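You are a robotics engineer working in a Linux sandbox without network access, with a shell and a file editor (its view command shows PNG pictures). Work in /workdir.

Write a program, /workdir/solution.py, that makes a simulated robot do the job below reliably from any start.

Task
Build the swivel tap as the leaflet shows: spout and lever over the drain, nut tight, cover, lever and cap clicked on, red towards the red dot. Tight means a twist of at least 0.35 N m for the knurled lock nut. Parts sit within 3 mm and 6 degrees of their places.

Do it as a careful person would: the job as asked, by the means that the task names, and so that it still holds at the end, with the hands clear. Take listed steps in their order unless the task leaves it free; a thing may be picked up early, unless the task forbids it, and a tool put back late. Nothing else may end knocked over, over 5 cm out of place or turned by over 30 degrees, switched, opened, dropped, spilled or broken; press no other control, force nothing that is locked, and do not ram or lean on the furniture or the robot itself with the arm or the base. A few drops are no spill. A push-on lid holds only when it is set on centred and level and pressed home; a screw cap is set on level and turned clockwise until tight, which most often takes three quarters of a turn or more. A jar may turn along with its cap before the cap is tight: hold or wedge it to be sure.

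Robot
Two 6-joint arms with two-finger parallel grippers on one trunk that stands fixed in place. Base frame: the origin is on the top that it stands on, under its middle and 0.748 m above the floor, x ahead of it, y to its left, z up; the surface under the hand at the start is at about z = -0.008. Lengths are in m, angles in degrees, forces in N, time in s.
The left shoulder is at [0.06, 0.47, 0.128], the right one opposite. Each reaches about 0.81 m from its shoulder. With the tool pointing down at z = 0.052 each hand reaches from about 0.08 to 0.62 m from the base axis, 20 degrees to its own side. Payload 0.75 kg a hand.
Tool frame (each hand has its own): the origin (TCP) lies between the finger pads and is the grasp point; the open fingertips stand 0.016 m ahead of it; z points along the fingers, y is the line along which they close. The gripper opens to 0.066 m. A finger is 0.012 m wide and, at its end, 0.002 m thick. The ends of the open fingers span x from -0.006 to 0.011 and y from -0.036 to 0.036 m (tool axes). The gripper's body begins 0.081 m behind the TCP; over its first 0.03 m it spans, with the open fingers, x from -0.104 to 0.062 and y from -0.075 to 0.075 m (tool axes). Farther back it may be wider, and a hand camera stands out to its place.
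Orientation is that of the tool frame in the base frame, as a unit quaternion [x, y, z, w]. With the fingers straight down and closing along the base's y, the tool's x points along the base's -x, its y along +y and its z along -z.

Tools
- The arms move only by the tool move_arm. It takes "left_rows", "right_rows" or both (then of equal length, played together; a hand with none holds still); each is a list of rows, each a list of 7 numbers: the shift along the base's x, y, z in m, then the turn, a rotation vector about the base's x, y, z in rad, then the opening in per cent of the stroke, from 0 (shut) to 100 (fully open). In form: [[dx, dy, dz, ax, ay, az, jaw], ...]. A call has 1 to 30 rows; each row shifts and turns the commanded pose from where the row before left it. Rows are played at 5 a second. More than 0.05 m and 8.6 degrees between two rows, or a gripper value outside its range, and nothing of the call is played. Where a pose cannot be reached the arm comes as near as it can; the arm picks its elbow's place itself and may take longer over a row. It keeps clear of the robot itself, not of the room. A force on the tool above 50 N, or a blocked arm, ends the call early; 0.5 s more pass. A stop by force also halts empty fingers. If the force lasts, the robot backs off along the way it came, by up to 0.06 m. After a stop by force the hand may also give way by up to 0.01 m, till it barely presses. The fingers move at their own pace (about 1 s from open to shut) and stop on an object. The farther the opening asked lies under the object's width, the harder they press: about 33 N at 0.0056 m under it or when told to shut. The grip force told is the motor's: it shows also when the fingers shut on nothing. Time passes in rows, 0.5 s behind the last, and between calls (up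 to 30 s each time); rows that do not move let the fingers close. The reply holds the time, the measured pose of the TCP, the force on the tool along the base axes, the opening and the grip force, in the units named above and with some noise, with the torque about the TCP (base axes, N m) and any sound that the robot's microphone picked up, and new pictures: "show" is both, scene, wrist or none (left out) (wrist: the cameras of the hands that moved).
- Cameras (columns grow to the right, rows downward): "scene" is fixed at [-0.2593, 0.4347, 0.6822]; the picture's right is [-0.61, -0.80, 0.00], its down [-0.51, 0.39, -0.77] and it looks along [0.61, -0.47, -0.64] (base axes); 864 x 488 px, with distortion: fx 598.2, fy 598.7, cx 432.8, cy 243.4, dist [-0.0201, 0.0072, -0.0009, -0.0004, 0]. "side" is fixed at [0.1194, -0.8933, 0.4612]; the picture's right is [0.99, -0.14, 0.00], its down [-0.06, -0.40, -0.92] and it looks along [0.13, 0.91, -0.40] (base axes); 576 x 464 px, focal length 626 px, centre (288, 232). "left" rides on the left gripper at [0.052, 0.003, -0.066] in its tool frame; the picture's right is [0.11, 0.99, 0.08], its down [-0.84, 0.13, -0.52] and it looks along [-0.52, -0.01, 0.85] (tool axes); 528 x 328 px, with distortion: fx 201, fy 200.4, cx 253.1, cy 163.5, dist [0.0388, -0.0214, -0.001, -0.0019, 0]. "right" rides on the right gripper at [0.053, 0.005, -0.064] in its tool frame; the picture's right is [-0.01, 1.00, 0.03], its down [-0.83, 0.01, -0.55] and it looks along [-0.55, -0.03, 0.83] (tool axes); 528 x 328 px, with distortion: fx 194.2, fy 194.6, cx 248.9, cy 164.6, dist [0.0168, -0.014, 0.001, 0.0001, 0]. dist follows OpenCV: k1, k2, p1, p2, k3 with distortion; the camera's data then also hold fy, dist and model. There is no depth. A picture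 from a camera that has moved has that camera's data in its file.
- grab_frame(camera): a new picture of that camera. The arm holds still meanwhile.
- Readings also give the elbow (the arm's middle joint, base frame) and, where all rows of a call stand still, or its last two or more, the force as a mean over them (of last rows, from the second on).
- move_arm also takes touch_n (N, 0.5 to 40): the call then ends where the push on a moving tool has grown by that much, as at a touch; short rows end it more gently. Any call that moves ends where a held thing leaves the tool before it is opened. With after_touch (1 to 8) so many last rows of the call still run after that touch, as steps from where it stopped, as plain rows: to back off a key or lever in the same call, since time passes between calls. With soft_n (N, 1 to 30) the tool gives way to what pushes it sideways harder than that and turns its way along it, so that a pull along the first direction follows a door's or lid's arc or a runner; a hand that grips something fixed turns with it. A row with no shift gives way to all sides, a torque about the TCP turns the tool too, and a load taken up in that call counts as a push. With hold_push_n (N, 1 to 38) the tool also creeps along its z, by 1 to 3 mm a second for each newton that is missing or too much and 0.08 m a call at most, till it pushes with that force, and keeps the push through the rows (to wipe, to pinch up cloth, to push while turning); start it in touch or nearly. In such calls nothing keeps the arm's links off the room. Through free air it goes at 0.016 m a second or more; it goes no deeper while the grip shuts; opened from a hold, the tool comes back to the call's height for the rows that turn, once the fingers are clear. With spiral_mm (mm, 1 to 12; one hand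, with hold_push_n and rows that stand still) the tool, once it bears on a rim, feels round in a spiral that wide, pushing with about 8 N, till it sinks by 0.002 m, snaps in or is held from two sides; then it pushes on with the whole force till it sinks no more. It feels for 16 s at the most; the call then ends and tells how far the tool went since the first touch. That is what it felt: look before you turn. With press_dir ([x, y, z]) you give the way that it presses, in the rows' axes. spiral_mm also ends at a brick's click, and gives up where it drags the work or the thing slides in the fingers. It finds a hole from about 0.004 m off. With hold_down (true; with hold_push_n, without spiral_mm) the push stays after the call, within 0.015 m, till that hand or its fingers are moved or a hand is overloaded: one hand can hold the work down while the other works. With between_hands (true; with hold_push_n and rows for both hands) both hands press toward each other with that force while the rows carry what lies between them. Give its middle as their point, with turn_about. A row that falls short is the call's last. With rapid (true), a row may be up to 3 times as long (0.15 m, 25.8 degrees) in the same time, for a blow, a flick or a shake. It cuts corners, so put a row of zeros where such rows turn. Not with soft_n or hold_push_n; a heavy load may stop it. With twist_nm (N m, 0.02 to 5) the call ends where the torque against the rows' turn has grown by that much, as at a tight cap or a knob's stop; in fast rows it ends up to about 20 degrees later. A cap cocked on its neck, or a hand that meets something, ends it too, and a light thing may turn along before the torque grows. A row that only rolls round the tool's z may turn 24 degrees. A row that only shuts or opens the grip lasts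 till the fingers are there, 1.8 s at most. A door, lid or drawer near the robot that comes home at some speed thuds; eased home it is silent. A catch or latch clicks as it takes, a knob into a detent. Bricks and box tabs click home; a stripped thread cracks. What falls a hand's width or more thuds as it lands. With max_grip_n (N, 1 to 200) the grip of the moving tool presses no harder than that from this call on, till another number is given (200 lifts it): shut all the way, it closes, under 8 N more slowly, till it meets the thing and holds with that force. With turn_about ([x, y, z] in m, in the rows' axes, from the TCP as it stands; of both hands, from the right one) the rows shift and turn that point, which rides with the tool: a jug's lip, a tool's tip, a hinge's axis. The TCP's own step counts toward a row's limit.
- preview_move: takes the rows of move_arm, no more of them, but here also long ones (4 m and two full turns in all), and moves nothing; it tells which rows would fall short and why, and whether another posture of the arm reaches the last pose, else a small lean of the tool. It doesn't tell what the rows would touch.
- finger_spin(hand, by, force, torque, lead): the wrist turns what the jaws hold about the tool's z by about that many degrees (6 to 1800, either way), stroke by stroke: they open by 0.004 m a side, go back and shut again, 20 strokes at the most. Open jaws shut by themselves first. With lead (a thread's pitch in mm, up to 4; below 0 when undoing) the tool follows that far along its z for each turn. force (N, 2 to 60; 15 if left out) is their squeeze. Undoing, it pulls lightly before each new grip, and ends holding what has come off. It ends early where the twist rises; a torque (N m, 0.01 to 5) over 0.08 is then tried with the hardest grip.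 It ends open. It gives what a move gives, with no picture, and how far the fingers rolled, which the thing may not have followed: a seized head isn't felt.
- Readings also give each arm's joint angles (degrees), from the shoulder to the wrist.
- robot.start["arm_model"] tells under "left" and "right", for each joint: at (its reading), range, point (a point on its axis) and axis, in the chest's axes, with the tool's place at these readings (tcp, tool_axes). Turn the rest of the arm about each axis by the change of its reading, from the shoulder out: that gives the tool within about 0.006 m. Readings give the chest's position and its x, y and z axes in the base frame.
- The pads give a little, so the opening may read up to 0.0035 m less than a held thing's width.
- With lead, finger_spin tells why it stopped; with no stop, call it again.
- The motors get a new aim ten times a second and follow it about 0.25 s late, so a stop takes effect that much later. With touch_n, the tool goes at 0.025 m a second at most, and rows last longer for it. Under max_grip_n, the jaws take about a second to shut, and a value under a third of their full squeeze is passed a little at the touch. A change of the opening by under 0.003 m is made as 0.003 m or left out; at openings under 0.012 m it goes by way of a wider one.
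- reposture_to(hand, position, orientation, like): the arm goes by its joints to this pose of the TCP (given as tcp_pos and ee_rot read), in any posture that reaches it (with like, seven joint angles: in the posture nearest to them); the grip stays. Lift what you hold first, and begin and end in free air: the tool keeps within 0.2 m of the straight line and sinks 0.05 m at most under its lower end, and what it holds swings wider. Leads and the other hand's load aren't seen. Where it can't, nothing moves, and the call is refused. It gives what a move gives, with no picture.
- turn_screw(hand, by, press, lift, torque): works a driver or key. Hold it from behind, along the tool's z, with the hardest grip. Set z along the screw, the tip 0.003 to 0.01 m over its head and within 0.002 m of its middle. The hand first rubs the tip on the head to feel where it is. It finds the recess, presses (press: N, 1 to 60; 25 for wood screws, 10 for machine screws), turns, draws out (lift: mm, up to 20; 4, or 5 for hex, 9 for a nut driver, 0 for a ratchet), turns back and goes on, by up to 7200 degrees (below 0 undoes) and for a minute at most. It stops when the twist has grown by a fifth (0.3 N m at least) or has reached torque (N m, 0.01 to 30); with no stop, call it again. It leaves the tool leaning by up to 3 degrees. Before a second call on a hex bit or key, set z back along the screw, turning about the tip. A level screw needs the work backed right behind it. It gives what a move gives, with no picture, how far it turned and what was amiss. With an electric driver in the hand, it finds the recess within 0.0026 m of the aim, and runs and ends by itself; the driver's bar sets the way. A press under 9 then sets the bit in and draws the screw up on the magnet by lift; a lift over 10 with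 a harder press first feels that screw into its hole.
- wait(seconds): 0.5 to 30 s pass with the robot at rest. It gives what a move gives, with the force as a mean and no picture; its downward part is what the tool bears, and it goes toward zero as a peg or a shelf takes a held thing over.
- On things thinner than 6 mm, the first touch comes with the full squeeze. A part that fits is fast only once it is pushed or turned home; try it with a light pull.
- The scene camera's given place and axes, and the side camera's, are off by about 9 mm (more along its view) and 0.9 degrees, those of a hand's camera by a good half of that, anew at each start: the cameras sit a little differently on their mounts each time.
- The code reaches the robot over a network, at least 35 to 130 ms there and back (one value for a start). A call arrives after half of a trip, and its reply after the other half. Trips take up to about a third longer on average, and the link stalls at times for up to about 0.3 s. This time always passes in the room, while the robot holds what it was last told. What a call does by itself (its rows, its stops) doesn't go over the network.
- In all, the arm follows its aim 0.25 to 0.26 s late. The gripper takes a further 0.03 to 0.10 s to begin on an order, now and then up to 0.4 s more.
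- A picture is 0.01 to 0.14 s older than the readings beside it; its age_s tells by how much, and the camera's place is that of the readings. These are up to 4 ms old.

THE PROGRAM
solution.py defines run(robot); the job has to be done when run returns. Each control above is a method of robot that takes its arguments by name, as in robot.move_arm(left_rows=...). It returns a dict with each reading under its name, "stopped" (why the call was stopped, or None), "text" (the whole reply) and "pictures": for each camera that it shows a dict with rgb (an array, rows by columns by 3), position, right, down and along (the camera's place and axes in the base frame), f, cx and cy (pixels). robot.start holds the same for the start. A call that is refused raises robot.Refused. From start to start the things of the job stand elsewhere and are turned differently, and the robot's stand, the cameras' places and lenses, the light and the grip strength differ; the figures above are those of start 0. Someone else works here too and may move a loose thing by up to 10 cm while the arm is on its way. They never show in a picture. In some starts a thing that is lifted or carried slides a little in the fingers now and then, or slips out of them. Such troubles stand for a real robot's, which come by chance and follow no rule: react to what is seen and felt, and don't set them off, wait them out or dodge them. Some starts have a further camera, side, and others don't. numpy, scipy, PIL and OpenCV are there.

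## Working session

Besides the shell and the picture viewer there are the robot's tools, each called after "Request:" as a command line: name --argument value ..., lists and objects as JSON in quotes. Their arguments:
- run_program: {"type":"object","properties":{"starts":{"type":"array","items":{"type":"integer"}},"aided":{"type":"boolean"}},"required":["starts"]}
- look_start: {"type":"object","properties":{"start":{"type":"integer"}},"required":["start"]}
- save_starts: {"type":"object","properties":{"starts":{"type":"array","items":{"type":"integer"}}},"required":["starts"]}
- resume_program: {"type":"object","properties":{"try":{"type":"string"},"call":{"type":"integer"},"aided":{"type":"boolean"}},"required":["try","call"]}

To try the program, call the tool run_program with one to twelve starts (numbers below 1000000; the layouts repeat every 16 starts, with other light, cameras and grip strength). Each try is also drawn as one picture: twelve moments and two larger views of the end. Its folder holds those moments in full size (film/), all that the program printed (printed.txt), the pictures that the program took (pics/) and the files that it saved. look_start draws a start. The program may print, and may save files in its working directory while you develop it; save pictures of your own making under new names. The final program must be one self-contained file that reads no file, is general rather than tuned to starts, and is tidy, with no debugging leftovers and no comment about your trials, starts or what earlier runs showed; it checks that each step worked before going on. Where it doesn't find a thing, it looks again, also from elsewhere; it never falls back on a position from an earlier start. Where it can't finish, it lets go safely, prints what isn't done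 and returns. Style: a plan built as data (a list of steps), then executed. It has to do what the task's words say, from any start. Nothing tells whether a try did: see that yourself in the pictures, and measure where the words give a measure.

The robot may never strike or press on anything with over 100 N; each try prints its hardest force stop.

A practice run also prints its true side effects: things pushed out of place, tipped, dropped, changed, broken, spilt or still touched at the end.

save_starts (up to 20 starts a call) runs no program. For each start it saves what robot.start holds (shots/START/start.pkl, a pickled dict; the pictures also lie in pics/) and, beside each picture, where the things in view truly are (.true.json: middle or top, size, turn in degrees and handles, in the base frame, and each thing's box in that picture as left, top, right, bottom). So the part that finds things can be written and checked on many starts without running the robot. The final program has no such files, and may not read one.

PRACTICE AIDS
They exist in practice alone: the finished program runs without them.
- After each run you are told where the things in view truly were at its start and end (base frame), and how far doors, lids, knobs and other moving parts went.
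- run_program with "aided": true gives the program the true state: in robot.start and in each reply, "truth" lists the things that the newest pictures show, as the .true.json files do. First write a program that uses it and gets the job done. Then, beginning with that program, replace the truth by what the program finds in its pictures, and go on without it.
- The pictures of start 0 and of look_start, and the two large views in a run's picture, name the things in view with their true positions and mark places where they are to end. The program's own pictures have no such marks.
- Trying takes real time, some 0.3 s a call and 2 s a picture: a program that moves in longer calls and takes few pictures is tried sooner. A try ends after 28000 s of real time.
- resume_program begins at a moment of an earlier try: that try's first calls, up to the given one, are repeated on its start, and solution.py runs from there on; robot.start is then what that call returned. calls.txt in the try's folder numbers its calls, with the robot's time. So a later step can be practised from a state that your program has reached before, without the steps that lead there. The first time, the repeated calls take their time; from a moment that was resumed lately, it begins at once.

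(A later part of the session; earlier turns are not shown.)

```bash
cd /workdir && cat src/40_arm.py dev/dbg.py dev/h.py
```

```text
# ---------------------------------------------------------------- arms

UPPER_ARM, ELBOW_SET = np.hypot(0.3, 0.06), np.arctan2(0.06, 0.3)
FOREARM, HAND = 0.3, 0.1998
JOINT_LOW = np.array([-170, -95, 30, -100, 12, -171]) * DEG
JOINT_HIGH = np.array([170, 67, 165, 100, 123, 171]) * DEG
FRICTION = np.array([0.33, 0.6, 0.38, 0.18, 0.1, 0.36]) * DEG  # how far a joint trails its aim
STICKING = np.array([0.24, 0.55, 0.22, 0.08, 0.03, 0.26]) * DEG  # the same for a small nudge
STIFFNESS = np.array([43.0, 265.0, 227.0, 78.0, 37.0, 10.0])  # N m a radian
STROKE = 0.066


class Blocked(Trouble):
    """A move ended early."""


def sag(joints):
    """How far gravity draws the joints from their aim."""
    upper, fore = np.sin(joints[1] + ELBOW_SET), np.sin(joints[1] + joints[2])
    return np.array([0, 1.1 * upper + 0.56 * fore, 0.5 * fore, 0, 0, 0]) * DEG


class Arm:
    """One arm. Joints are as its motors read them; tool poses are corrected by the calibration."""

    def __init__(self, robot, name):
        self.robot, self.name = robot, name
        start = robot.start
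        self.shoulder = np.add(start["arm_model"][name]["point"][1], start["chest position"])
        self.offsets, self.shift = np.zeros(6), np.zeros(3)
        self.lead = np.zeros(6)  # how far the aim is ahead of each joint, within its friction
        self.jaw = 100.0
        self.load = None  # what it holds, with its pose in the tool frame
        self.snapped = False
        self.take_in(start)
        self.told_mount = inverse(self.chain(self.joints)) @ View(start["pictures"][name]).pose
        self.mount = self.told_mount

    def chain(self, joints):
        waist = about_z(joints[0])
        upper = waist @ about_y(joints[1] + ELBOW_SET)
        fore = waist @ about_y(joints[1] + joints[2])
        hand = fore @ about_z(joints[3]) @ about_y(joints[4]) @ about_z(joints[5])
        reach = upper[:, 2] * UPPER_ARM + fore[:, 2] * FOREARM + hand[:, 2] * HAND
        return frame(self.shoulder + reach, hand)

    def unchain(self, pose):
        wrist = pose[:3, 3] - pose[:3, 2] * HAND - self.shoulder
        cosine = (wrist @ wrist - UPPER_ARM ** 2 - FOREARM ** 2) / (2 * UPPER_ARM * FOREARM)
        bend = np.arccos(np.clip(cosine, -1, 1))
        waist = np.arctan2(wrist[1], wrist[0])
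        upper = (np.arctan2(length(wrist[:2]), wrist[2])
                 - np.arctan2(FOREARM * np.sin(bend), UPPER_ARM + FOREARM * np.cos(bend)))
        hand = (about_z(waist) @ about_y(upper + bend)).T @ pose[:3, :3]
        return np.array([waist, upper - ELBOW_SET, bend + ELBOW_SET,
                         np.arctan2(hand[1, 2], hand[0, 2]), np.arccos(np.clip(hand[2, 2], -1, 1)),
                         np.arctan2(hand[2, 1], -hand[2, 0])])

    def tool_at(self, joints):
        return frame(self.shift) @ self.chain(joints + self.offsets)

    def joints_for(self, tool):
        joints = self.unchain(frame(-self.shift) @ tool) - self.offsets
        return np.r_[joints[:5], wrap(joints[5])]

    def room(self, tool):
        """How far the joints stay from their limits at that pose; below zero it is out of reach."""
        joints = self.joints_for(tool)
        return min((joints - JOINT_LOW).min(), (JOINT_HIGH - joints).min())

    def bearing(self, place):
        """Level axes whose x points from the shoulder toward place."""
        return about_z(np.arctan2(place[1] - self.shoulder[1], place[0] - self.shoulder[0]))

    def within_reach(self, tool):
        """That pose, with the fingers leaning outward as far as it takes to reach it."""
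        lean_out = turn(-DEG * self.bearing(tool[:3, 3])[:, 1])
        for _ in range(25):
            if self.joints_for(tool)[2] < JOINT_LOW[2]:
                tool = frame(tool[:3, 3], lean_out @ tool[:3, :3])
        return tool

    @property
    def tool(self):
        return self.tool_at(self.joints)

    @property
    def held(self):
        return self.load.at(self.tool @ self.load.pose)

    @property
    def fingers(self):
        return Thing(finger_blocks(self.width), self.tool, MM)

    def skin(self):
        """Points on the hand and on what it holds, in the tool frame."""
        loads = [self.load.world(self.load.shape.skin())] if self.load else []
        return np.vstack([hand_skin(self.width), *loads])

    def jacobian(self, point):
        """The motion of a pose that rides with the tool, for a turn of each joint."""
        here = self.tool @ point
        return np.stack([gap(here, self.tool_at(self.joints + nudge) @ point) / 1e-5
                         for nudge in 1e-5 * np.eye(6)], 1)

    def take_in(self, reply):
        def reading(key):
            return np.array(reply[f"{self.name}_{key}"], float)

        axes = Rotation.from_quat(reading("ee_rot")).as_matrix()
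        self.joints = self.unchain(frame(reading("tcp_pos"), axes))
        self.width, self.squeeze = float(reading("width")), float(reading("finger_force"))
        self.force, self.torque = reading("wrist_force"), reading("wrist_torque")
        self.snapped |= "snap" in reply["text"].partition("heard:")[2].partition("\n")[0]
        return reply

    def view_of(self, picture):
        view = View(picture)
        view.arm, view.width = self, self.width
        view.joints = self.joints = self.unchain(view.pose @ inverse(self.told_mount))
        self.correct(view)
        return view

    def correct(self, view):
        """Gives a view of this hand the pose and mask that the present calibration implies."""
        tool = self.tool_at(view.joints)
        view.pose = tool @ self.mount
        view.mask[3:-3, 3:-3] = 1
        view.mask_fingers(tool)

    def look(self):
        return self.view_of(self.robot.grab_frame(camera=self.name)["pictures"][self.name])

    def send(self, steps, **options):
        """Plays six-vector steps as rows."""
        rows = []
        for step in steps:
            pieces = int(max(length(step[:3]) / (49 * MM), length(step[3:]) / (8.5 * DEG))) + 1
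            rows += [[*map(float, step / pieces), float(self.jaw)]] * pieces
        for first in range(0, len(rows), 30):
            chunk = {f"{self.name}_rows": rows[first:first + 30]}
            reply = self.take_in(self.robot.move_arm(**chunk, **options))
            if reply["stopped"]:
                self.lead = np.zeros(6)
                raise Blocked(reply["stopped"])
            if "robot's body" in reply["text"]:
                raise Blocked(f"the {self.name} arm would meet the robot itself")

    def aim_through(self, aims, **options):
        """Leads the motors' aim through these joint values, from where it is now."""
        poses = [self.chain(aim - sag(aim)) for aim in [self.joints + self.lead, *aims]]
        self.send([gap(a, b) for a, b in zip(poses, poses[1:])], **options)
        self.lead = aims[-1] - self.joints

    def follow(self, path, **options):
        """Follows joint values with the aim leading by the friction, then lets the joints rest."""
        aims, lead, last = [], self.lead.clip(-FRICTION, FRICTION), self.joints
        for joints in path:
            lead = np.where(np.abs(joints - last) > 1e-5, np.sign(joints - last) * FRICTION, lead)
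            aims.append(joints + lead)
            last = joints
        self.aim_through(aims + [aims[-1]] * 2 + [last], **options)
        self.lead = (0.3 * self.lead).clip(-FRICTION, FRICTION)

    def straight(self, start, goal, pace):
        """Joint values along a straight line of the tool, pace metres apart."""
        step = gap(start, goal)
        count = int(max(length(step[:3]) / pace, length(step[3:]) / (5 * DEG))) + 1
        poses = [between(start, goal, (row + 1) / count) for row in range(count)]
        if min(map(self.room, poses)) < min(self.room(start), 0) - 3 * DEG:
            raise Trouble(f"the {self.name} arm cannot reach {np.round(goal[:3, 3], 3)}")
        return [self.joints_for(pose) for pose in poses]

    def sweep(self, start, goal, pace):
        """Joint values along a straight line of the joints."""
        way = length(self.tool_at(goal)[:3, 3] - self.tool_at(start)[:3, 3])
        change = np.abs(goal - start)
        swing = change[[0, 3, 5]].sum() + abs((goal - start)[[1, 2, 4]].sum())
        count = int(max(way / pace, swing / (6 * DEG), change[:3].max() / (3.5 * DEG))) + 1
        return list(np.linspace(start, goal, count + 1)[1:])

    def move(self, goal, pace=15 * MM, **options):
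        self.follow(self.straight(self.tool, goal, pace), **options)

    def rise(self, height):
        self.move(self.within_reach(raised(self.tool, height)), 10 * MM)

    def settle(self, goal, tolerance, point=np.eye(4), tries=8):
        """Nudges the joints until a pose that rides with the tool is at goal."""
        wanted = self.joints_for(goal @ inverse(point))
        for _ in range(tries):
            rest = gap(self.tool @ point, goal) / tolerance
            propped = rest[2] < -1 and self.force[2] > 9
            if np.abs(rest).max() < 1 or propped:
                break
            miss = wanted - self.joints
            self.aim_through([wanted + STICKING * np.tanh(miss / (0.08 * DEG))] * 2 + [wanted])
            self.lead = (0.5 * self.lead).clip(-FRICTION, FRICTION)

    def guide(self, poses, point, forces, **options):
        """Leads a pose that rides with the tool through poses while it presses with forces."""
        path = np.array([self.joints_for(pose @ inverse(point)) for pose in poses])
        course = np.diff(path, axis=0, prepend=[self.joints])
        strain = forces @ self.jacobian(point)[:3] / STIFFNESS
        self.aim_through(list(path + FRICTION * np.tanh(course / (0.05 * DEG)) + strain), **options)

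    def ease(self):
        """Takes the push off."""
        self.aim_through(np.linspace(self.joints + self.lead, self.joints, 5)[1:])
        self.lead = self.lead.clip(-FRICTION, FRICTION)

    def set_jaw(self, width, **options):
        self.jaw = float(np.clip(100 * width / STROKE, 0, 100))
        self.send(np.zeros((2, 6)), **options)


import pickle, time, os
np.set_printoptions(precision=4,suppress=True,linewidth=200)
REC=None
class Rec:
    """records every call"""
    def __init__(s,robot):
        global REC; REC=s
        s._r=robot; s.start=robot.start; s.Refused=robot.Refused; s.log=[('start',{},robot.start)]; s.truth=robot.start.get('truth') or []; s.n0=0
    def __getattr__(s,n):
        def f(**k):
            assert len(s.log)<1400,'too many calls'
            r=getattr(s._r,n)(**k); s.log.append((n,k,r))
            if r.get('truth'): s.truth=r['truth']
            e=' | '.join(l for l in r['text'].split('\n') if not l.startswith(('left_','right_','chest','time_s','taken')) and 'joints allow' not in l and 'mean' not in l and 'stops so far' not in l)
            if e: print(f'   [{s.count()}]>>',e[:400])
            return r
        return f
    def count(s): return s.n0+len(s.log)-1
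    def save(s): pickle.dump(s.log,open('rec.pkl','wb'))
OFFS={'chrome spout':54.2,'tap lever':31.6,'tap cartridge':1.8}
def true_pose(t,unit):
    R=about_z((t['yaw']+90)*DEG); p=np.array(t['centre'])+R[:,0]*OFFS.get(t['name'],0)*unit; p[2]=t['foot_top_z'][0]
    return frame(p,R)
SHAPES={'slide ring':RING,'chrome spout':SPOUT,'tap cartridge':CARTRIDGE,'knurled lock nut':NUT,'dome cover':COVER,'tap lever':LEVER,'index cap':CAP}
def true_things(truth,unit): return [Thing(SHAPES[t['name']],true_pose(t,unit),unit) for t in truth if t['name'] in SHAPES]
def six(g): return '[%.1f %.1f %.1f | %.1f %.1f %.1f]'%tuple(g/spread(1,1))
def truth_of(thing):
    L=[t for t in (REC.truth if REC else []) if SHAPES.get(t['name']) is thing.shape]
    if not L: return ''
    t=min(L,key=lambda t:length(true_pose(t,thing.unit)[:3,3]-thing.position)); P=true_pose(t,thing.unit)
    return 'true-est %s yaw %.0f tilt %s'%(np.round((P[:3,3]-thing.position)/MM),wrap(heading(P)-heading(thing.pose))/DEG*thing.shape.keyed,t['tilt'])
def trace(*a):
    o=[]
    for i,x in enumerate(a):
        if isinstance(x,Fit): o.append(f'{six(gap(a[i-1].pose,x.thing.pose))} {x.share:.2f}/{x.shown} lean {lean(x.thing.pose)/DEG:.1f} {truth_of(x.thing)}')
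        elif isinstance(x,Thing): o.append(x.shape.name)
        elif isinstance(x,Arm): o.append(f'{x.name[0]} w{x.width*1000:.1f} g{x.squeeze:.0f} F{np.round(x.force)}')
        elif isinstance(x,np.ndarray) and x.shape==(6,): o.append(six(x))
        elif isinstance(x,float): o.append('%.3g'%x)
        else: o.append(str(x))
    print(f'[{REC.count() if REC else 0}]',*o)
class _P(pickle.Pickler):
    def persistent_id(s,o):
        if isinstance(o,Rec): return 'REC'
        if isinstance(o,(Shape,type)):
            for k,v in globals().items():
                if v is o and (isinstance(o,Shape) or o.__module__==Shape.__module__): return k
class _U(pickle.Unpickler):
    def persistent_load(s,k): return globals()[k]
def checkpoint(cell,*more,quiet=False):
    _P(open(f'cp_{REC.count()}.pkl','wb')).dump((cell,more,REC.count(),list(REC.start['pictures'])))
    print('checkpoint',REC.count(),more[0])
def restore():
    import base64,io,zlib
    cell,more,REC.n0,names=_U(io.BytesIO(zlib.decompress(base64.b64decode(STATE)))).load(); REC.start=dict(REC.start,pictures=dict.fromkeys(names)); return cell,more
STATE=None
import traceback, builtins
LOG=open('log.txt','w')
def print(*a): builtins.print(*a,file=LOG,flush=True)
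def say(*a): print(*a); builtins.print(*a)
_trace=trace
def trace(*a):
    if a[0]!='checkpoint': _trace(*a)
def truly(c,out=print):
    REC.grab_frame(camera='scene'); u=c.plate.unit; o=[]
    for t in REC.truth:
        if t['name'] in SHAPES:
            P=true_pose(t,u); l=c.plate.local(P[:3,3])
            if length(l[:2])<30: o.append((l[2],f"{t['name'].split()[-1]} z{l[2]:.1f}"+(f" a{wrap(heading(P)-heading(c.plate.pose))/DEG:.0f}" if SHAPES[t['name']].keyed else '')+(f" t{t['tilt']}" if t['tilt'] else '')))
    out('   TRUE',', '.join(s for _,s in sorted(o)))
def run(robot):
    r=Rec(robot); t0=time.time(); c=None
    try:
        if STATE: c,(i0,)=restore()
        else: c=Cell(r); c.survey(); i0=0; print('plate',c.plate.position,c.plate.unit,c.red_side,len(c.loose))
        for i,(name,do,f) in list(enumerate(PLAN))[i0:LAST]:
            checkpoint(c,i)
            for k in range(5):
                try: do(c,f); print('DONE',name,r.count(),round(time.time()-t0)); truly(c); break
                except Trouble as e: say('TROUBLE',r.count(),str(e)[:90]); recover(c)
            else: say('GAVE UP',name); break
        for a in c.arms: c.park(a)
    except Exception: say(traceback.format_exc()[-500:])
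    finally: r.save()
    say('calls',r.count(),'t',round(time.time()-t0))
    if c and c.plate: truly(c,say)
LAST=99
```

```bash
cd /workdir && cat src/30_vision.py src/50_calib.py src/55_table.py src/57_finding.py
```

```text
# ---------------------------------------------------------------- pictures

class View:
    """A picture with its lens, the camera's pose and a mask of the pixels free of fingers."""

    def __init__(self, picture):
        self.rgb = np.asarray(picture["rgb"])[..., :3].astype(np.float32)
        self.focal = np.array([picture["f"], picture.get("fy", picture["f"])])
        self.centre = np.array([picture["cx"], picture["cy"]])
        self.distortion = np.array(picture.get("dist", np.zeros(5)), float)
        axes = np.array([picture["right"], picture["down"], picture["along"]]).T
        self.pose = frame(picture["position"], turn(turn_of(axes)))
        self.mask = np.zeros(self.rgb.shape[:2], np.uint8)
        self.mask[3:-3, 3:-3] = 1
        self.arm = self.joints = self.width = None

    @property
    def eye(self):
        return self.pose[:3, 3]

    def project(self, points):
        """Pixels of base-frame points; what lies far out of view lands far off the picture."""
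        local = to_local(self.pose, points)
        depth = np.maximum(local[..., 2], 0.1 * length(local) + 1e-9)
        x, y = local[..., 0] / depth, local[..., 1] / depth
        k1, k2, p1, p2, k3 = self.distortion
        square = np.minimum(x * x + y * y, 3.0)
        gain = 1 + square * (k1 + square * (k2 + square * k3))
        bent = np.stack([x * gain + 2 * p1 * x * y + p2 * (square + 2 * x * x),
                         y * gain + p1 * (square + 2 * y * y) + 2 * p2 * x * y], -1)
        return bent * self.focal + self.centre

    def shows(self, pixels):
        rows, columns = self.mask.shape
        index = np.round(pixels).astype(int)
        return self.mask[index[..., 1].clip(0, rows - 1), index[..., 0].clip(0, columns - 1)] > 0

    def sample(self, pixels, image=None, method=cv2.INTER_LINEAR):
        """Values of the picture, or of an image of its size, at a table of pixels."""
        image = self.rgb if image is None else image
        return cv2.remap(image, pixels.astype(np.float32), None, method,
                         borderMode=cv2.BORDER_REPLICATE)

    def colours(self, points):
        return self.sample(self.project(points)[None])[0]

    def mask_fingers(self, tool):
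        for outline in finger_outlines(self.width):
            polygon = np.round(self.project(to_world(tool, outline))).astype(np.int32)
            cv2.fillPoly(self.mask, [polygon], 0)
            cv2.polylines(self.mask, [polygon], True, 0, 5)

    def outline(self, thing, others=()):
        """Points, pixels and picture normals of the edges of thing that should show here."""
        points, tangents = thing.edges(self.eye, others)
        pixels = self.project(points)
        along = self.project(points + tangents * 0.1 * MM) - pixels
        normals = along[:, ::-1] * [1, -1] / (length(along)[:, None] + 1e-12)
        shown = self.shows(pixels)
        return points[shown], pixels[shown], normals[shown]

    def nearest_edges(self, pixels, normals, reach):
        """Offset along each normal to the likeliest colour edge, and that edge's contrast."""
        offsets = np.arange(-reach - 1.5, reach + 1.6, 0.5)
        across = pixels[:, None] + normals[:, None] * offsets[:, None]
        along = (normals[:, ::-1] * [-1, 1])[:, None]
        profile = sum(self.sample(across + side * along, method=cv2.INTER_CUBIC)
                      for side in (-1, 0, 1)) / 3
        slope = length(profile[:, 4:] + profile[:, 3:-1] - profile[:, 1:-3] - profile[:, :-4]) / 3
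        before, here, after, offsets = slope[:, :-2], slope[:, 1:-1], slope[:, 2:], offsets[3:-3]
        merit = here * (here >= before) * (here >= after) * np.exp(-(offsets / reach) ** 2)
        best = np.arange(len(pixels)), merit.argmax(1)
        bend = np.minimum(before[best] - 2 * here[best] + after[best], -1e-6)
        fine = (0.25 * (before[best] - after[best]) / bend).clip(-0.5, 0.5)
        return offsets[best[1]] + fine, here[best] * (merit[best] > 0)


@dataclass
class Fit:
    """A thing fitted to pictures. The covariance is that of a step in the pivot's frame."""
    thing: Thing
    covariance: np.ndarray
    matched: int
    shown: int

    @property
    def share(self):
        return self.matched / max(self.shown, 1)


def fit_edges(views, thing, freedom, reaches=(4, 2.5, 1.5), others=(), pivot=None):
    """Moves thing until its edges lie on those of the pictures.

    freedom is the expected size of the step, axis by axis, in the frame of the pivot.
    """
    pivot = thing.pose if pivot is None else pivot
    relative = inverse(pivot) @ thing.pose
    prior = np.diag(np.maximum(freedom, 1e-7) ** -2.0)
    step, information, matched, shown = np.zeros(6), prior, 0, 0
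    for reach in reaches:
        slopes, misses, shown = [np.zeros((0, 6))], [np.zeros(0)], 0
        for view in views:
            points, pixels, normals = view.outline(thing, others)
            if not len(points):
                continue
            shown += len(points)
            offsets, contrast = view.nearest_edges(pixels, normals, reach)
            moved = view.project(points[:, None] + 1e-5 * pivot[:3, :3].T) - pixels[:, None]
            pull = (moved * normals[:, None]).sum(2) / 1e-5
            lever = to_local(pivot, points) - step[:3]
            slopes.append(np.hstack([pull, np.cross(lever, pull)])[contrast > 4])
            misses.append(offsets[contrast > 4])
        slopes, misses = np.vstack(slopes), np.concatenate(misses)
        change = np.zeros(6)
        for softness in reach * np.array([1, 0.6, 0.4, 0.25, 0.25]):
            weights = 1 / (softness ** 2 + (misses - slopes @ change) ** 2)
            information = slopes.T * weights @ slopes + prior
            change = np.linalg.solve(information, slopes.T * weights @ misses - prior @ step)
        step = step + change
        thing = thing.at(pivot @ step_pose(step) @ relative)
        matched = int((np.abs(misses - slopes @ change) < 0.7).sum())
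    return Fit(thing, np.linalg.inv(information), matched, shown)


def edge_field(rgb, blur=1.0):
    """For each pixel the direction of its edge, as a doubled angle, weighted by its clearness."""
    smooth = cv2.GaussianBlur(rgb, (0, 0), 0.8)
    gx, gy = cv2.Sobel(smooth, -1, 1, 0) / 8, cv2.Sobel(smooth, -1, 0, 1) / 8
    xx, yy, xy = (gx * gx).sum(2), (gy * gy).sum(2), (gx * gy).sum(2)
    field = np.dstack([xx - yy, 2 * xy]) / (xx + yy + 40)[..., None]
    return cv2.GaussianBlur(field, (0, 0), blur)


def doubled(normals):
    x, y = normals[..., 0], normals[..., 1]
    return np.stack([x * x - y * y, 2 * x * y], -1)


def fit_mount(views, mount):
    """The camera's pose in the tool frame, from where the fingers show in its pictures."""
    fingers = Thing(finger_shape(views[0].width), inverse(mount), MM)
    copies = []
    for view in views:
        copy = View.__new__(View)
        vars(copy).update(vars(view), pose=np.eye(4), mask=np.pad(view.mask[3:-3, 3:-3] | 1, 3))
        copies.append(copy)
    first = copies[0]
    light = cv2.GaussianBlur(np.mean([np.log(v.rgb.max(2) + 20) for v in views], 0), (0, 0), 1.5)
    edges = fingers.shape.edges[0][::3]
    points = fingers.world(edges[:, :3])
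    pixels = first.project(points)
    along = first.project(fingers.world(edges[:, :3] + 0.1 * edges[:, 3:])) - pixels
    normals = along[:, ::-1] * [1, -1] / length(along)[:, None]
    middles = np.outer(np.sign(edges[:, 1]), [0, views[0].width / 2 / MM + 6, 0]) + [4, 0, -10]
    normals *= np.sign(((pixels - first.project(fingers.world(middles))) * normals).sum(1))[:, None]
    shifts = lattice(*[np.arange(-21, 21.1, 1.5) * MM] * 3)
    pixels = first.project(points + shifts[:, None])
    contrast = (first.sample(pixels + 3 * normals, light)
                - first.sample(pixels - 3 * normals, light))
    best = (np.tanh(2 * contrast) * first.shows(pixels)).sum(1).argmax()
    return fit_edges(copies, fingers.at(frame(shifts[best]) @ fingers.pose), spread(5, 0.5),
                     (6, 4, 2.5, 1.5), pivot=np.eye(4))


class Chart:
    """A level grid on which pictures are laid out as seen from above."""

    def __init__(self, low, high, pitch):
        self.low, self.pitch = np.array(low, float), pitch
        axes = [np.arange(a, b, pitch) for a, b in zip(low, high)]
        self.places = np.stack(np.meshgrid(*axes), -1)

    def points(self, height):
        return np.dstack([self.places, np.full(self.places.shape[:2], height)])

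    def lay_out(self, view, height):
        pixels = view.project(self.points(height))
        return view.sample(pixels), view.shows(pixels)

    def peaks(self, score, count, apart):
        """The best cells of score, as (value, place), no two of them near each other."""
        score, found = score.copy(), []
        for _ in range(count):
            cell = np.unravel_index(score.argmax(), score.shape)
            found.append((score[cell], self.places[cell]))
            score[length(self.places - self.places[cell]) < apart] = -np.inf
        return found


def spot_strength(image, radius):
    """How far a disc of that radius stands out from its ground on every side."""
    inner = cv2.GaussianBlur(image, (0, 0), radius / 2.5)
    size = int(1.9 * radius)
    ring = cv2.circle(np.zeros((2 * size + 1,) * 2, np.uint8), (size, size), size, 1)
    return inner - cv2.dilate(inner, ring) * 0.5 - cv2.filter2D(inner, -1, ring / ring.sum()) * 0.5


def find_plate(view, unit=MM):
    """Looks for the two dots and the drain; gives the plate's fit and the red dot's side."""
    chart = Chart((0.0, -0.4), (0.65, 0.45), 2 * MM)
    rgb, shown = chart.lay_out(view, 0.0)
    red, green, blue = np.log(rgb + 10).transpose(2, 0, 1)
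    reds = chart.peaks(spot_strength(red - green, 4.5) * shown, 5, 20 * MM)
    blues = chart.peaks(spot_strength(blue - red, 4.5) * shown, 5, 20 * MM)
    drains = chart.peaks(spot_strength(-green, 8) * shown, 12, 30 * MM)
    best = None
    for (_, one), (_, other), (_, drain) in itertools.product(reds, blues, drains):
        ahead, across = (one + other) / 2 - drain, one - other
        if not (0.07 < length(ahead) < 0.13 and 0.075 < length(across) < 0.125
                and abs(ahead @ across) < 0.2 * length(ahead) * length(across)):
            continue
        side = np.sign(ahead[0] * across[1] - ahead[1] * across[0])
        axes = about_z(np.arctan2(ahead[1], ahead[0]))
        plate = Thing(PLATE, frame(np.r_[drain, 0] - axes @ DRAIN * unit, axes), unit)
        marks = np.array([DOT * [1, side, 1], DOT * [1, -side, 1], DRAIN])
        seen = view.project(np.c_[[one, other, drain], np.zeros(3)])

        def misses(step):
            pixels = view.project(plate.at(plate.pose @ step_pose(step)).world(marks))
            return np.r_[(pixels - seen).ravel(), step / spread(50, (3, 3, 10))]

        plate = plate.at(plate.pose @ step_pose(least_squares(misses, np.zeros(6)).x))
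        fit = fit_edges([view], plate, spread(20, 4), (7, 5, 4, 2.5, 1.5))
        if fit.share > 0.6 and fit.matched > 120 and (not best or fit.matched > best[0].matched):
            best = fit, side
    return best


# ---------------------------------------------------------------- calibration

OFFSET_SPREAD = np.array([1.5, 1.0, 1.5, 4.0, 4.0, 4.0]) * DEG


def whitener(covariance):
    return np.linalg.inv(np.linalg.cholesky(covariance))


def carried_over(covariance, pose):
    """The covariance of a step taken in the frame of pose, as one taken in the outer frame."""
    axes = pose[:3, :3]
    change = np.block([[axes, np.cross(pose[:3, 3], axes.T).T], [np.zeros((3, 3)), axes]])
    return change @ covariance @ change.T


class Calibration:
    """The plate's pose and size, joint offsets and camera mounts that explain all sightings."""

    def __init__(self, arms):
        self.arms, self.plate = arms, None
        self.sightings = []
        self.mounts = {}

    def add_fingers(self, arm, views):
        fit = fit_mount(views, arm.told_mount)
        if fit.share > 0.5:
            arm.mount = inverse(fit.thing.pose)
            covariance = 4 * len(views) * fit.covariance + np.diag(spread(0.15, 0.1) ** 2)
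        else:
            arm.mount, covariance = arm.told_mount, np.diag(spread(6, 0.6) ** 2)
        self.mounts[arm] = arm.mount, whitener(covariance)

    def add_plate(self, view, fit):
        seen = inverse(view.pose) @ fit.thing.pose
        play = carried_over(np.diag(spread(0.3, 0.1) ** 2), inverse(seen))
        self.sightings.append((view.arm, view.joints, seen[:3, 3] / fit.thing.unit, seen[:3, :3],
                               whitener(4 * fit.covariance + play)))

    def solve(self):
        def adopt(values):
            self.plate = Thing(PLATE, frame(values[:3], about_z(values[3])), values[4] * MM)
            for arm, own in zip(self.arms, values[5:].reshape(-1, 15)):
                arm.offsets, arm.shift = own[:6].copy(), own[6:9].copy()
                arm.mount = self.mounts[arm][0] @ step_pose(own[9:])

        def misses(values):
            adopt(values)
            terms = [[(values[4] - 1) / 0.08, values[2] / 0.02]]
            for arm, own in zip(self.arms, values[5:].reshape(-1, 15)):
                terms += [own[:6] / OFFSET_SPREAD, own[6:9] / (3 * MM), self.mounts[arm][1] @ own[9:]]
            for arm, joints, place, axes, weight in self.sightings:
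                seen = arm.tool_at(joints) @ arm.mount @ frame(place * self.plate.unit, axes)
                miss = weight @ pose_step(inverse(seen) @ self.plate.pose)
                terms.append(miss / (1 + miss @ miss / 25) ** 0.3)
            return np.concatenate(terms)

        start = [self.plate.position, [heading(self.plate.pose), self.plate.unit / MM]]
        for arm in self.arms:
            start += [arm.offsets, arm.shift, pose_step(inverse(self.mounts[arm][0]) @ arm.mount)]
        result = least_squares(misses, np.concatenate(start), x_scale=0.01, max_nfev=40)
        adopt(result.x)
        return result


# ---------------------------------------------------------------- free space

POLE = Shape("pole", [], [Tube(58, 0, 85), Tube(30, 85, 500)])
ARM_FOOT = Shape("arm foot", [], [Block((-110, -105, -10), (105, 105, 15)), Tube(75, 0, 130)])


def table_pixels(view):
    """The pixels that have the hue and the brightness of the table top."""
    red, _, blue = np.log(cv2.GaussianBlur(view.rgb, (0, 0), 1.5) + 5).transpose(2, 0, 1)
    bluish = blue - red > np.percentile((blue - red)[view.mask > 0], 90) - 0.2
    return np.float32(bluish & (blue > np.median(blue[bluish & (view.mask > 0)]) - 0.5))


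class Table:
    """The table's level, where it is bare and where large things stand that are not parts."""

    def __init__(self, views, level, known):
        self.level = level
        self.chart = chart = Chart((-0.1, -0.75), (0.8, 0.75), 10 * MM)
        votes = voters = 0
        for view in views:
            pixels = view.project(chart.points(level))
            votes = votes + view.shows(pixels) * view.sample(pixels, table_pixels(view))
            voters = voters + view.shows(pixels)
        bare = votes > 0.35 * voters
        for thing, height in itertools.product(known, (5 * MM, 25 * MM)):
            bare |= thing.distance(chart.points(level + height)) < 30 * MM
        self.spots = chart.points(level)[distance_transform_edt(bare) * chart.pitch > 45 * MM]
        taken = binary_opening(~bare & (chart.places[..., 0] > 0.2), np.ones((4, 4)))
        self.room = (distance_transform_edt(~taken) - distance_transform_edt(taken)).T * chart.pitch

    def distance(self, points):
        """How far points are, seen from above, from the large things."""
        cells = np.moveaxis((points[..., :2] - self.chart.low) / self.chart.pitch, -1, 0)
        return map_coordinates(self.room, cells, order=1, mode="nearest")


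# ---------------------------------------------------------------- finding parts

# A tint is how much lighter, warmer and more purple than the table a surface looks.
TINT_AXES = np.float32([[1 / 3, 1 / 3, 1 / 3], [1, 0, -1], [0.5, -1, 0.5]])
BARE, BLACK, HOLE = (-0.05, 0, 0), (-0.7, 0.22, 0), (-1.15, 0.22, 0)
CHROME, WHITE, BRASS = (-0.12, 0.45, 0), (0.1, 0.43, 0), (-0.25, 1.05, -0.17)
RED, BLUE, BRASS_HOLE = (-0.4, 1.0, 0.3), (-0.3, -0.3, 0.25), (-1.15, 0.55, -0.07)


@dataclass
class Look:
    """A part from above: circles of these radii at one height, and patches with their tints."""
    height: float
    radii: list
    patches: list


LOOKS = {
    RING: Look(7.7, [27, 21], [(arc(24, 7.7), BLACK), (arc(5, 0), BARE)]),
    SPOUT: Look(40, [26.8, 21], [(arc(24, 40), CHROME), (arc(12, 40), HOLE),
                                 (mirrored(line((-35, 10, 35.8), (-125, 10, 35.8), 9)), CHROME)]),
    CARTRIDGE: Look(34.2, [15.1], [(arc(10, 34.2), WHITE), (arc(2, 58), BRASS),
                                   (line((-17.5, -2, 27), (-17.5, 2, 27)), RED)]),
    NUT: Look(15, [22.6, 10.75], [(arc(17, 15), BRASS), (arc(6, 15), BRASS_HOLE)]),
    COVER: Look(24.4, [11], [(arc(17, 24.4), CHROME), (arc(6, 24.4), HOLE)]),
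    LEVER: Look(22, [22.9], [(arc(12, 22), CHROME), (arc(1, 25), BRASS),
                           (mirrored(line((-30, 8, 21), (-82, 8, 21), 6)), CHROME)]),
    CAP: Look(8.2, [9.45], [(arc(3, 9, 0, 5), RED), (arc(3, 9, 0, -5), BLUE)]),
}


def likeness(tints, wanted):
    tolerance = [0.35, 0.1, 0.06] + np.abs(wanted) * [0, 0.25, 0.3]
    misses = (tints.clip([-1.3, -0.35, -0.2], [0.3, 1.1, 0.35]) - wanted) / tolerance
    return 1 / (1 + (misses ** 2).sum(-1) / 3)


def circle_strength(field, radius):
    """For each cell, how well the edge field agrees with a circle of that many cells around it."""
    steps = np.arange(-int(radius) - 3, int(radius) + 4)
    offsets = np.stack(np.meshgrid(steps, steps), -1)
    band = np.exp(-((length(offsets) - radius) / 0.8) ** 2)
    kernel = doubled(offsets) * (band / band.sum() / (length(offsets) ** 2 + 1e-9))[..., None]
    return sum(cv2.filter2D(field[..., axis], -1, kernel[..., axis]) for axis in (0, 1))


def pooled(views, points, read):
    """The mean of what is read from each view at a table of points."""
    total, weights = 0, 0.3
    for view in views:
        pixels = view.project(points)
        nearness = (view.eye - points)[..., 2].clip(0) / length(view.eye - points) ** 3
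        weight = np.float32(view.shows(pixels) * nearness)[..., None]
        total, weights = total + weight * read(view, pixels), weights + weight
    return total / weights


class Pool:
    """Pictures of the table taken together; at each point the nearest and steepest count most."""

    def __init__(self, views):
        self.views, self.tints = views, {}
        self.fields = {view: edge_field(view.rgb) for view in views}
        for view in views:
            tints = np.log(view.rgb + 10) @ TINT_AXES.T
            self.tints[view] = tints - np.median(tints[table_pixels(view) * view.mask > 0], 0)

    def nearest(self, place):
        seeing = [view for view in self.views if view.shows(view.project(place))]
        return sorted(seeing, key=lambda view: length(view.eye - place))[:6]

    def tint_match(self, views, part, turns):
        """For each turn of the part, how well the tints agree with its look."""
        matches = []
        for patch, wanted in LOOKS[part.shape].patches:
            tints = pooled(views, part.world(patch[:, :3] @ turns),
                           lambda view, pixels: view.sample(pixels, self.tints[view]))
            matches.append(likeness(tints, wanted).mean(1))
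        return np.exp(np.log(matches).mean(0))

    def edge_match(self, views, part, turns):
        """For each turn of the part, how well the pictures' edges run along its own."""
        edges = np.vstack(part.shape.edges)
        onward = part.world((edges[:, :3] + 0.1 * edges[:, 3:]) @ turns)

        def agreement(view, pixels):
            along = view.project(onward) - pixels
            along /= length(along)[..., None] + 1e-12
            return -(view.sample(pixels, self.fields[view]) * doubled(along)).sum(2, keepdims=True)

        return pooled(views, part.world(edges[:, :3] @ turns), agreement).mean((1, 2))

    def candidates(self, shape, chart, level, unit, others):
        """Where a part may stand on that level clear of the others, as (merit, part)."""
        look = LOOKS[shape]
        field = pooled(self.views, chart.points(level + look.height * unit),
                       lambda view, pixels: edge_field(view.sample(pixels), 0.6))
        score = sum(circle_strength(field, radius * unit / chart.pitch) for radius in look.radii)
        for other in others:
            score[other.distance(chart.points(level + 7 * MM)) < 6 * MM] = 0
        turns = np.array([about_z(yaw * DEG) for yaw in range(0, 360, 2 if shape.keyed else 360)])
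        score[score < maximum_filter(score, 3)] = 0
        for _, place in chart.peaks(score, 24, 5 * MM):
            part = Thing(shape, frame((*place, level)), unit)
            views = self.nearest(part.world(UP * look.height))
            tinted = self.tint_match(views, part, turns) if views else np.zeros(1)
            if tinted.max() > 0.3:
                best = (tinted + 2 * self.edge_match(views, part, turns)).argmax()
                fit = fit_edges(views, part.at(frame(part.position, turns[best].T)),
                                spread((3, 3, 0), (0, 0, 4)), (3, 2, 1.5), others)
                yield fit.share * self.tint_match(views, fit.thing, turns[:1])[0], fit.thing


def turned_to_red(views, cap):
    """The cap, turned so that its red half is where the pictures show red."""
    ring = arc(5, 9.4, pitch=0.8)[:, :3]
    tints = pooled(views, cap.world(ring)[None], lambda view, pixels: np.log(view.sample(pixels) + 10))
    x, y, _ = (tints[0] @ TINT_AXES[1]) @ ring
    return cap.at(cap.pose @ frame(axes=about_z(np.arctan2(-x, y))))
```

```bash
cd /workdir && cat src/60_cell.py src/70_grasps.py dev/x1.py dev/ed.py dev/sum.py state.sh
```

```text
# ---------------------------------------------------------------- the work place

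DOWN = np.diag([-1.0, 1.0, -1.0])
SURVEY = [(0.30, 0.45, -90), (0.38, 0.30, 0), (0.26, 0.30, 0), (0.16, 0.30, -90),
          (0.13, 0.20, 0), (0.24, 0.18, -90)]  # x, y and heading of the left hand
PLATE_VIEWS = [(0, 40, 0, 0.40), (0, 20, 25, 0.31), (-70, 20, 0, 0.28), (-140, 25, 0, 0.28),
               (0, 10, 0, 0.27), (140, 25, 0, 0.28), (70, 20, 0, 0.28), (0, 20, -25, 0.31)]
SEARCH_VIEWS = [(-100, 0, 0, 0.27), (0, 0, 0, 0.27), (100, 0, 0, 0.27)]
SECOND_SURVEY = [(0.36, 0.42, -45), (0.42, 0.20, -60), (0.34, 0.08, -130), (0.20, 0.05, -40),
                 (0.22, 0.33, -150)]
WHOLE_TABLE = (-0.08, -0.62), (0.64, 0.62)


def hand_axes(arm, place, roll, outward=0.0, sideways=0.0):
    """Fingers down over place, rolled and leaning with respect to the line from the shoulder."""
    return arm.bearing(place) @ turn([sideways, -outward, 0]) @ about_z(roll) @ DOWN


def viewpoint(arm, target, axes, distance):
    """The tool pose with these axes whose camera sees target past the fingertips."""
    sight = np.array([-0.2, 0.0, 0.98]) * distance
    return frame(target - axes @ (arm.mount[:3, 3] + sight), axes)


class Cell:
    """The arms and what is known of the things around them."""

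    def __init__(self, robot):
        self.robot = robot
        self.arms = [Arm(robot, "left"), Arm(robot, "right")]
        self.stand = [Thing(POLE, frame(), MM)]
        self.stand += [Thing(ARM_FOOT, frame(arm.shoulder * [1, 1, 0]), MM) for arm in self.arms]
        self.plate = self.table = self.lost_at = None
        self.red_side = 1
        self.loose, self.built = [], []

    @property
    def things(self):
        return [self.plate, *self.built, *self.loose]

    @property
    def level(self):
        """The height of the table top."""
        return self.plate.position[2] - PLATE_THICKNESS * self.plate.unit

    def clearance(self, points, but=()):
        """For each set of points, the gap to the nearest known thing."""
        gaps = [thing.distance(points) for thing in self.things + self.stand if thing not in but]
        return np.min(gaps, 0).min(-1)

    def is_free(self, points):
        return not self.table or (self.clearance(points) > 20 * MM and np.maximum(
            self.table.distance(points), points[:, 2] - 0.22).min() > 0)

    def travel(self, arm, goal):
        """Takes the hand to goal: up as far as needed, across and down."""
        if not self.table:
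            return arm.follow(arm.sweep(arm.joints, arm.joints_for(goal), 30 * MM))
        start, skin, best = arm.tool, arm.skin(), None
        for height in np.arange(0.09, 0.33, 0.035):
            ends = [arm.within_reach(raised(pose, max(height - pose[2, 3], 0)))
                    for pose in (start, goal)]
            if best and min(map(arm.room, ends)) < -5 * DEG:
                continue
            first, last = map(arm.joints_for, ends)
            path = arm.sweep(first, last, 30 * MM)
            points = np.array([to_world(arm.tool_at(joints), skin) for joints in [first, *path]])
            gaps = np.minimum(self.clearance(points), points[..., 2].min(1) - self.table.level)
            over = np.maximum(self.table.distance(points), points[..., 2] - 0.22).min(1)
            lack = max(min(22 * MM, 0.8 * gaps[0], 0.8 * gaps[-1]) - gaps.min(), 8 * MM - gaps.min(),
                       min(0, over[0], over[-1]) - 15 * MM - over.min())
            if not best or lack < best[0]:
                best = lack, ends, path
            if lack <= 0:
                break
        _, ends, path = best
        arm.follow(arm.straight(start, ends[0], 20 * MM) + path
                   + arm.straight(ends[1], goal, 20 * MM))

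    def park(self, arm):
        goal = frame((0.27, np.sign(arm.shoulder[1]) * 0.46, 0.28), DOWN)
        if length(gap(arm.tool, goal)[:3]) > 30 * MM:
            self.travel(arm, goal)

    def other(self, arm):
        return self.arms[arm is self.arms[0]]

    def nearer_arm(self, place):
        return min(self.arms, key=lambda arm: length(arm.shoulder - place))

    def on_axis(self, height):
        """The pose on the tap's axis that many nominal millimetres over the plate."""
        return raised(self.plate.pose, height * self.plate.unit)

    @property
    def top(self):
        """The height of the tap as built so far."""
        return max(thing.world(UP * thing.shape.height)[2] for thing in [self.plate, *self.built])

    def fixed_views(self):
        names = [name for name in ("scene", "side") if name in self.robot.start["pictures"]]
        return [View(self.robot.grab_frame(camera=name)["pictures"][name]) for name in names]

    def look_over(self, arm, stations):
        """Views of an arm's own half of the table."""
        side, views = np.sign(arm.shoulder[1]), []
        for x, y, yaw in stations:
            self.travel(arm, frame((x, side * y, 0.26), about_z(side * yaw * DEG) @ DOWN))
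            views.append(arm.look())
        return views

    def look_at(self, arm, place, angles):
        """Views of one place from several sides."""
        views = []
        for roll, outward, sideways, distance in angles:
            for more in range(0, 40, 5):
                axes = hand_axes(arm, place, roll * DEG, (outward + more) * DEG, sideways * DEG)
                goal = viewpoint(arm, place, axes, distance)
                goal[2, 3] = max(goal[2, 3], 0.19)
                if arm.room(goal) > 3 * DEG and self.is_free(to_world(goal, arm.skin())):
                    self.travel(arm, goal)
                    views.append(arm.look())
                    break
        return views

    def survey(self):
        """Finds the plate, calibrates the arms on it and finds the parts."""
        for arm in self.arms:
            self.park(arm)
        fixed, views = self.fixed_views(), []
        calibration = Calibration(self.arms)
        for arm in self.arms:
            own = self.look_over(arm, SURVEY)
            calibration.add_fingers(arm, own)
            for view in own:
                arm.correct(view)
            if not calibration.plate:
                calibration.plate = next((found[0].thing for found in map(find_plate, fixed + own) if found), None)
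            if not calibration.plate:
                raise Trouble("the plate with the tap's body is not in view")
            views += own + self.look_at(arm, calibration.plate.world([-50, 0, 0]) * [1, 1, 0], PLATE_VIEWS)
            self.park(arm)
        sides = []
        for view in views:
            if found := find_plate(view):
                calibration.add_plate(view, found[0])
                sides.append(found[1])
        calibration.solve()
        self.plate, self.red_side = calibration.plate, np.sign(sum(sides))
        for view in views:
            view.arm.correct(view)
        self.take_stock(views, WHOLE_TABLE)
        self.table = Table(views, self.level, self.things)

    def take_stock(self, views, area):
        """Adds those parts of the kit that are missing and show in the views."""
        pool, chart = Pool(views), Chart(*area, 2 * MM)
        for least, shape in itertools.product((0.35, 0.25), KIT):
            if [thing.shape for thing in self.things].count(shape) < KIT.count(shape):
                found = pool.candidates(shape, chart, self.level, self.plate.unit,
                                        self.things + self.stand)
                merit, part = max(found, key=lambda each: each[0], default=(0, None))
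                trace("stock", shape.name, float(merit), part and truth_of(part))
                if merit > least:
                    self.loose.append(part)

    def locate(self, shape):
        """A loose part of that shape. What has gone astray is sought nearby, then everywhere."""
        if self.lost_at is not None:
            place, self.lost_at = self.lost_at * [1, 1, 0], None
            arm = min(self.arms, key=lambda arm: length(arm.tool[:3, 3] - place))
            self.park(self.other(arm))
            if views := self.look_at(arm, place, SEARCH_VIEWS):
                self.take_stock(views, (place[:2] - 0.2, place[:2] + 0.2))
        for stations in (SURVEY, SECOND_SURVEY):
            if shape not in [part.shape for part in self.loose]:
                views = []
                for arm in self.arms:
                    self.park(self.other(arm))
                    views += self.look_over(arm, stations)
                self.take_stock(views, WHOLE_TABLE)
        for part in self.loose:
            if part.shape is shape:
                return part
        raise Trouble(f"the {shape.name} is not to be seen upright on the table")


# ---------------------------------------------------------------- choosing grasps

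YAWS = np.arange(24) * 15 * DEG
PITCHES = np.arange(-4, 5) * 10 * DEG
PAD = np.array([3.0, 0.0, 16.0]) * MM  # the middle of the fingertips in the tool frame
RELAY_COST = 6.0
UNGRIPPED = {SPOUT: Tube(31, 0, 40), LEVER: LEVER.solids[-1]}  # what the open fingers keep off


def hold_on(part, yaw, pitch):
    """The tool's pose in the frame of a part that it holds."""
    axes = about_z(yaw) @ about_y(pitch) @ DOWN
    tips = np.array([-part.shape.grip.out, 0, part.shape.grip.tips]) * part.unit
    return frame(tips + UP * 5 * MM * abs(np.sin(pitch)) - axes @ PAD, axes)


def opening_for(part):
    return min(part.shape.grip.width * part.unit + 16 * MM, STROKE)


def grasp_costs(cell, arm, part, lift, but=()):
    """For each yaw and pitch, how ill it suits to hold part where it is and lift higher."""
    tools = [part.pose @ hold_on(part, *grasp) for grasp in itertools.product(YAWS, PITCHES)]
    rooms = np.array([min(arm.room(tool), arm.room(raised(tool, lift))) for tool in tools])
    costs = np.full(len(tools), np.inf)
    aslant = np.repeat(np.abs(np.sin(YAWS)) > 0.1, len(PITCHES)) & (part.shape.grip.out > 0)
    within = np.flatnonzero((rooms > 2 * DEG) & ~aslant)
    if len(within):
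        skin = hand_skin(opening_for(part))
        points = np.array([to_world(tools[index], skin) for index in within])
        gaps = np.minimum(cell.clearance(points, but), cell.clearance(points + UP * lift, but))
        gaps = np.minimum(gaps, points[:, skin[:, 2] < -0.05, 2].min(1) - cell.table.level)
        if part.shape in UNGRIPPED:
            own = UNGRIPPED[part.shape].distance(part.local(points))
            gaps = np.minimum(gaps, own.min(1) * part.unit)
        crowding = (20 * MM - cell.table.distance(points).min(1)).clip(0) / (15 * MM)
        costs[within] = np.where(gaps > 1 * MM, (8 * MM / gaps.clip(MM)) ** 2, np.inf) + crowding
        costs[within] += 6 * DEG / rooms[within]
    return costs.reshape(len(YAWS), -1) + (PITCHES / np.where(PITCHES > 0, 13 * DEG, 18 * DEG)) ** 2


@dataclass
class Leg:
    """One carry by one arm: the hold at the pick, and the part's pose at the end."""
    cost: float
    arm: Arm
    hold: np.ndarray
    goal: np.ndarray


def best_leg(arm, part, goal, picking, placing):
    """The cheapest grasp by both tables. A round part may arrive turned in any way."""
    total = picking + (placing if part.shape.keyed else placing.min(0))
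    row, column = np.unravel_index(total.argmin(), total.shape)
    if not part.shape.keyed:
        goal = goal @ frame(axes=about_z(YAWS[placing[:, column].argmin()] - YAWS[row]))
    return Leg(total[row, column], arm, hold_on(part, YAWS[row], PITCHES[column]), goal)


def relay_spots(cell, part):
    """A few bare places on the table that suit both arms."""
    spots = cell.table.spots
    gaps = np.minimum(cell.clearance(spots[:, None] + UP * 5 * MM, [part]), 0.09)
    merit = 2 * gaps - np.max([length(spots - arm.shoulder) for arm in cell.arms], 0)
    merit[gaps < 45 * MM] = -np.inf
    for _ in range(6):
        if np.isfinite(merit.max()):
            spot = spots[merit.argmax()]
            merit[length(spots - spot) < 45 * MM] = -np.inf
            yield spot


def next_leg(cell, part, seat, lift):
    """The carry to the seat, or else to a place on the table from which the seat is reached.

    Gives the leg and whether it ends at the seat.
    """
    rise = part.shape.height * part.unit + 25 * MM
    picking = {arm: grasp_costs(cell, arm, part, rise, [part]) for arm in cell.arms}
    placing = {arm: grasp_costs(cell, arm, part.at(seat), lift, [part, *cell.built[-1:]])
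               for arm in cell.arms}
    direct = min((best_leg(arm, part, seat, picking[arm], placing[arm]) for arm in cell.arms),
                 key=lambda leg: leg.cost)
    best, least = direct, direct.cost
    floor = sum(min(costs.min() for costs in end.values()) for end in (picking, placing))
    for spot in relay_spots(cell, part) if least > floor + RELAY_COST + 1 else ():
        there = {arm: grasp_costs(cell, arm, part.at(frame(spot)), rise, [part])
                 for arm in cell.arms}
        for index, yaw in enumerate(YAWS if part.shape.keyed else [0]):
            pose = frame(spot, about_z(yaw))
            skin = part.at(pose).world(part.shape.skin())
            if min(cell.clearance(skin, [part]), cell.table.distance(skin).min()) < 15 * MM:
                continue
            turned = {arm: np.roll(costs, -index, 0) for arm, costs in there.items()}
            onward = min(best_leg(arm, part, seat, turned[arm], placing[arm]).cost
                         for arm in cell.arms)
            for arm in cell.arms:
                leg = best_leg(arm, part, pose, picking[arm], turned[arm])
                if leg.cost + onward + RELAY_COST < least:
                    best, least = leg, leg.cost + onward + RELAY_COST
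    if not np.isfinite(least):
        raise Trouble(f"no arm can bring the {part.shape.name} from where it lies")
    return best, best is direct


def run(robot):
    r=Rec(robot); rng=np.random.default_rng(0)
    try:
        cell,(i,)=restore(); fitting=PLAN[i][2]; seat=cell.on_axis(fitting.seat)
        arm, seat = fetch(cell, fitting.shape, seat)
        hover = raised(seat, cell.top + HOVER - seat[2, 3])
        cell.travel(arm, arm.within_reach(hover @ inverse(arm.load.pose)))
        watch_from_aside(cell, arm, cell.on_axis(fitting.rim)[:3, 3])
        for v in VARIANTS:
            o=[]
            for k in range(5):
                inspect(cell,arm); s=frame(np.r_[rng.normal(0,.4,2)*MM,0])@seat; n=r.count()
                ok=feel_in(arm,fitting,s,*v); z=gap(seat,arm.held.pose)[2]/MM-(fitting.rim-fitting.seat-fitting.mouth)*arm.load.unit/MM
                o.append(f'{int(ok)}({z:.1f},{sum(len(e[1].get(arm.name+"_rows",[]))==18 for e in r.log[n-r.n0+1:])})')
                draw_off(arm, seat, (fitting.rim - fitting.mouth - fitting.seat + 8) * cell.plate.unit)
            say(v,*o)
    except Exception: say(traceback.format_exc()[-500:])
VARIANTS=[(1.8,1,6),(1.8,3,6),(1.8,5,6)]
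def sub(f,a,b,n=1):
    import glob
    f=glob.glob(f'/workdir/src/{f}*')[0] if '/' not in f else '/workdir/'+f
    s=open(f).read(); assert s.count(a)>=1,(f,a); open(f,'w').write(s.replace(a,b) if n==0 else s.replace(a,b,n))
def cut(f,a,b,new):
    import glob
    f=glob.glob(f'/workdir/src/{f}*')[0]; s=open(f).read(); i=s.index(a); j=s.index(b,i+1) if b else len(s)
    open(f,'w').write(s[:i]+new+s[j:])
import sys,re,glob
part=sys.argv[1]
for d in sorted(sum([glob.glob(f'/workdir/runs/{p}*') for p in sys.argv[2:]],[])):
    on=False;o=[]
    for l in open(d+'/log.txt'):
        if '] == ' in l:
            on=part in l
            if on: o.append('\n  ='+' '.join(l.split()[-4:]).replace('True ',''))
        if l.startswith('DONE'): on=False
        if not on: continue
        m=re.match(r'\[\d+\] (in|down|home\?|SEAT1?) (.*?)\[(.*?)\]',l)
        if m:
            g=m[3].split()
            o.append(f"in({g[0]},{g[1]},{g[2]})" if m[1]=='in' else f"{float(m[2].split()[0]):.0f}:{float(g[2]):.0f}" if m[1]=='down' else f"{m[1]}(z{g[2]} a{g[6]}"+(' '+l.split('] ')[2].split()[0] if 'SEAT' in l else '')+')')
        elif 'heard' in l or 'TROUBLE' in l: o.append(l.strip()[-22:].replace('heard: ','').split('>>')[-1])
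    print(d.split('/')[-1],' '.join(o))
#!/bin/sh
# usage: state.sh runs/NNN/cp_X.pkl  -> appends the state to solution.py
python3 -c "
import base64,zlib,sys
print('STATE=',base64.b64encode(zlib.compress(open(sys.argv[1],'rb').read())))" $1 >> /workdir/solution.py
```

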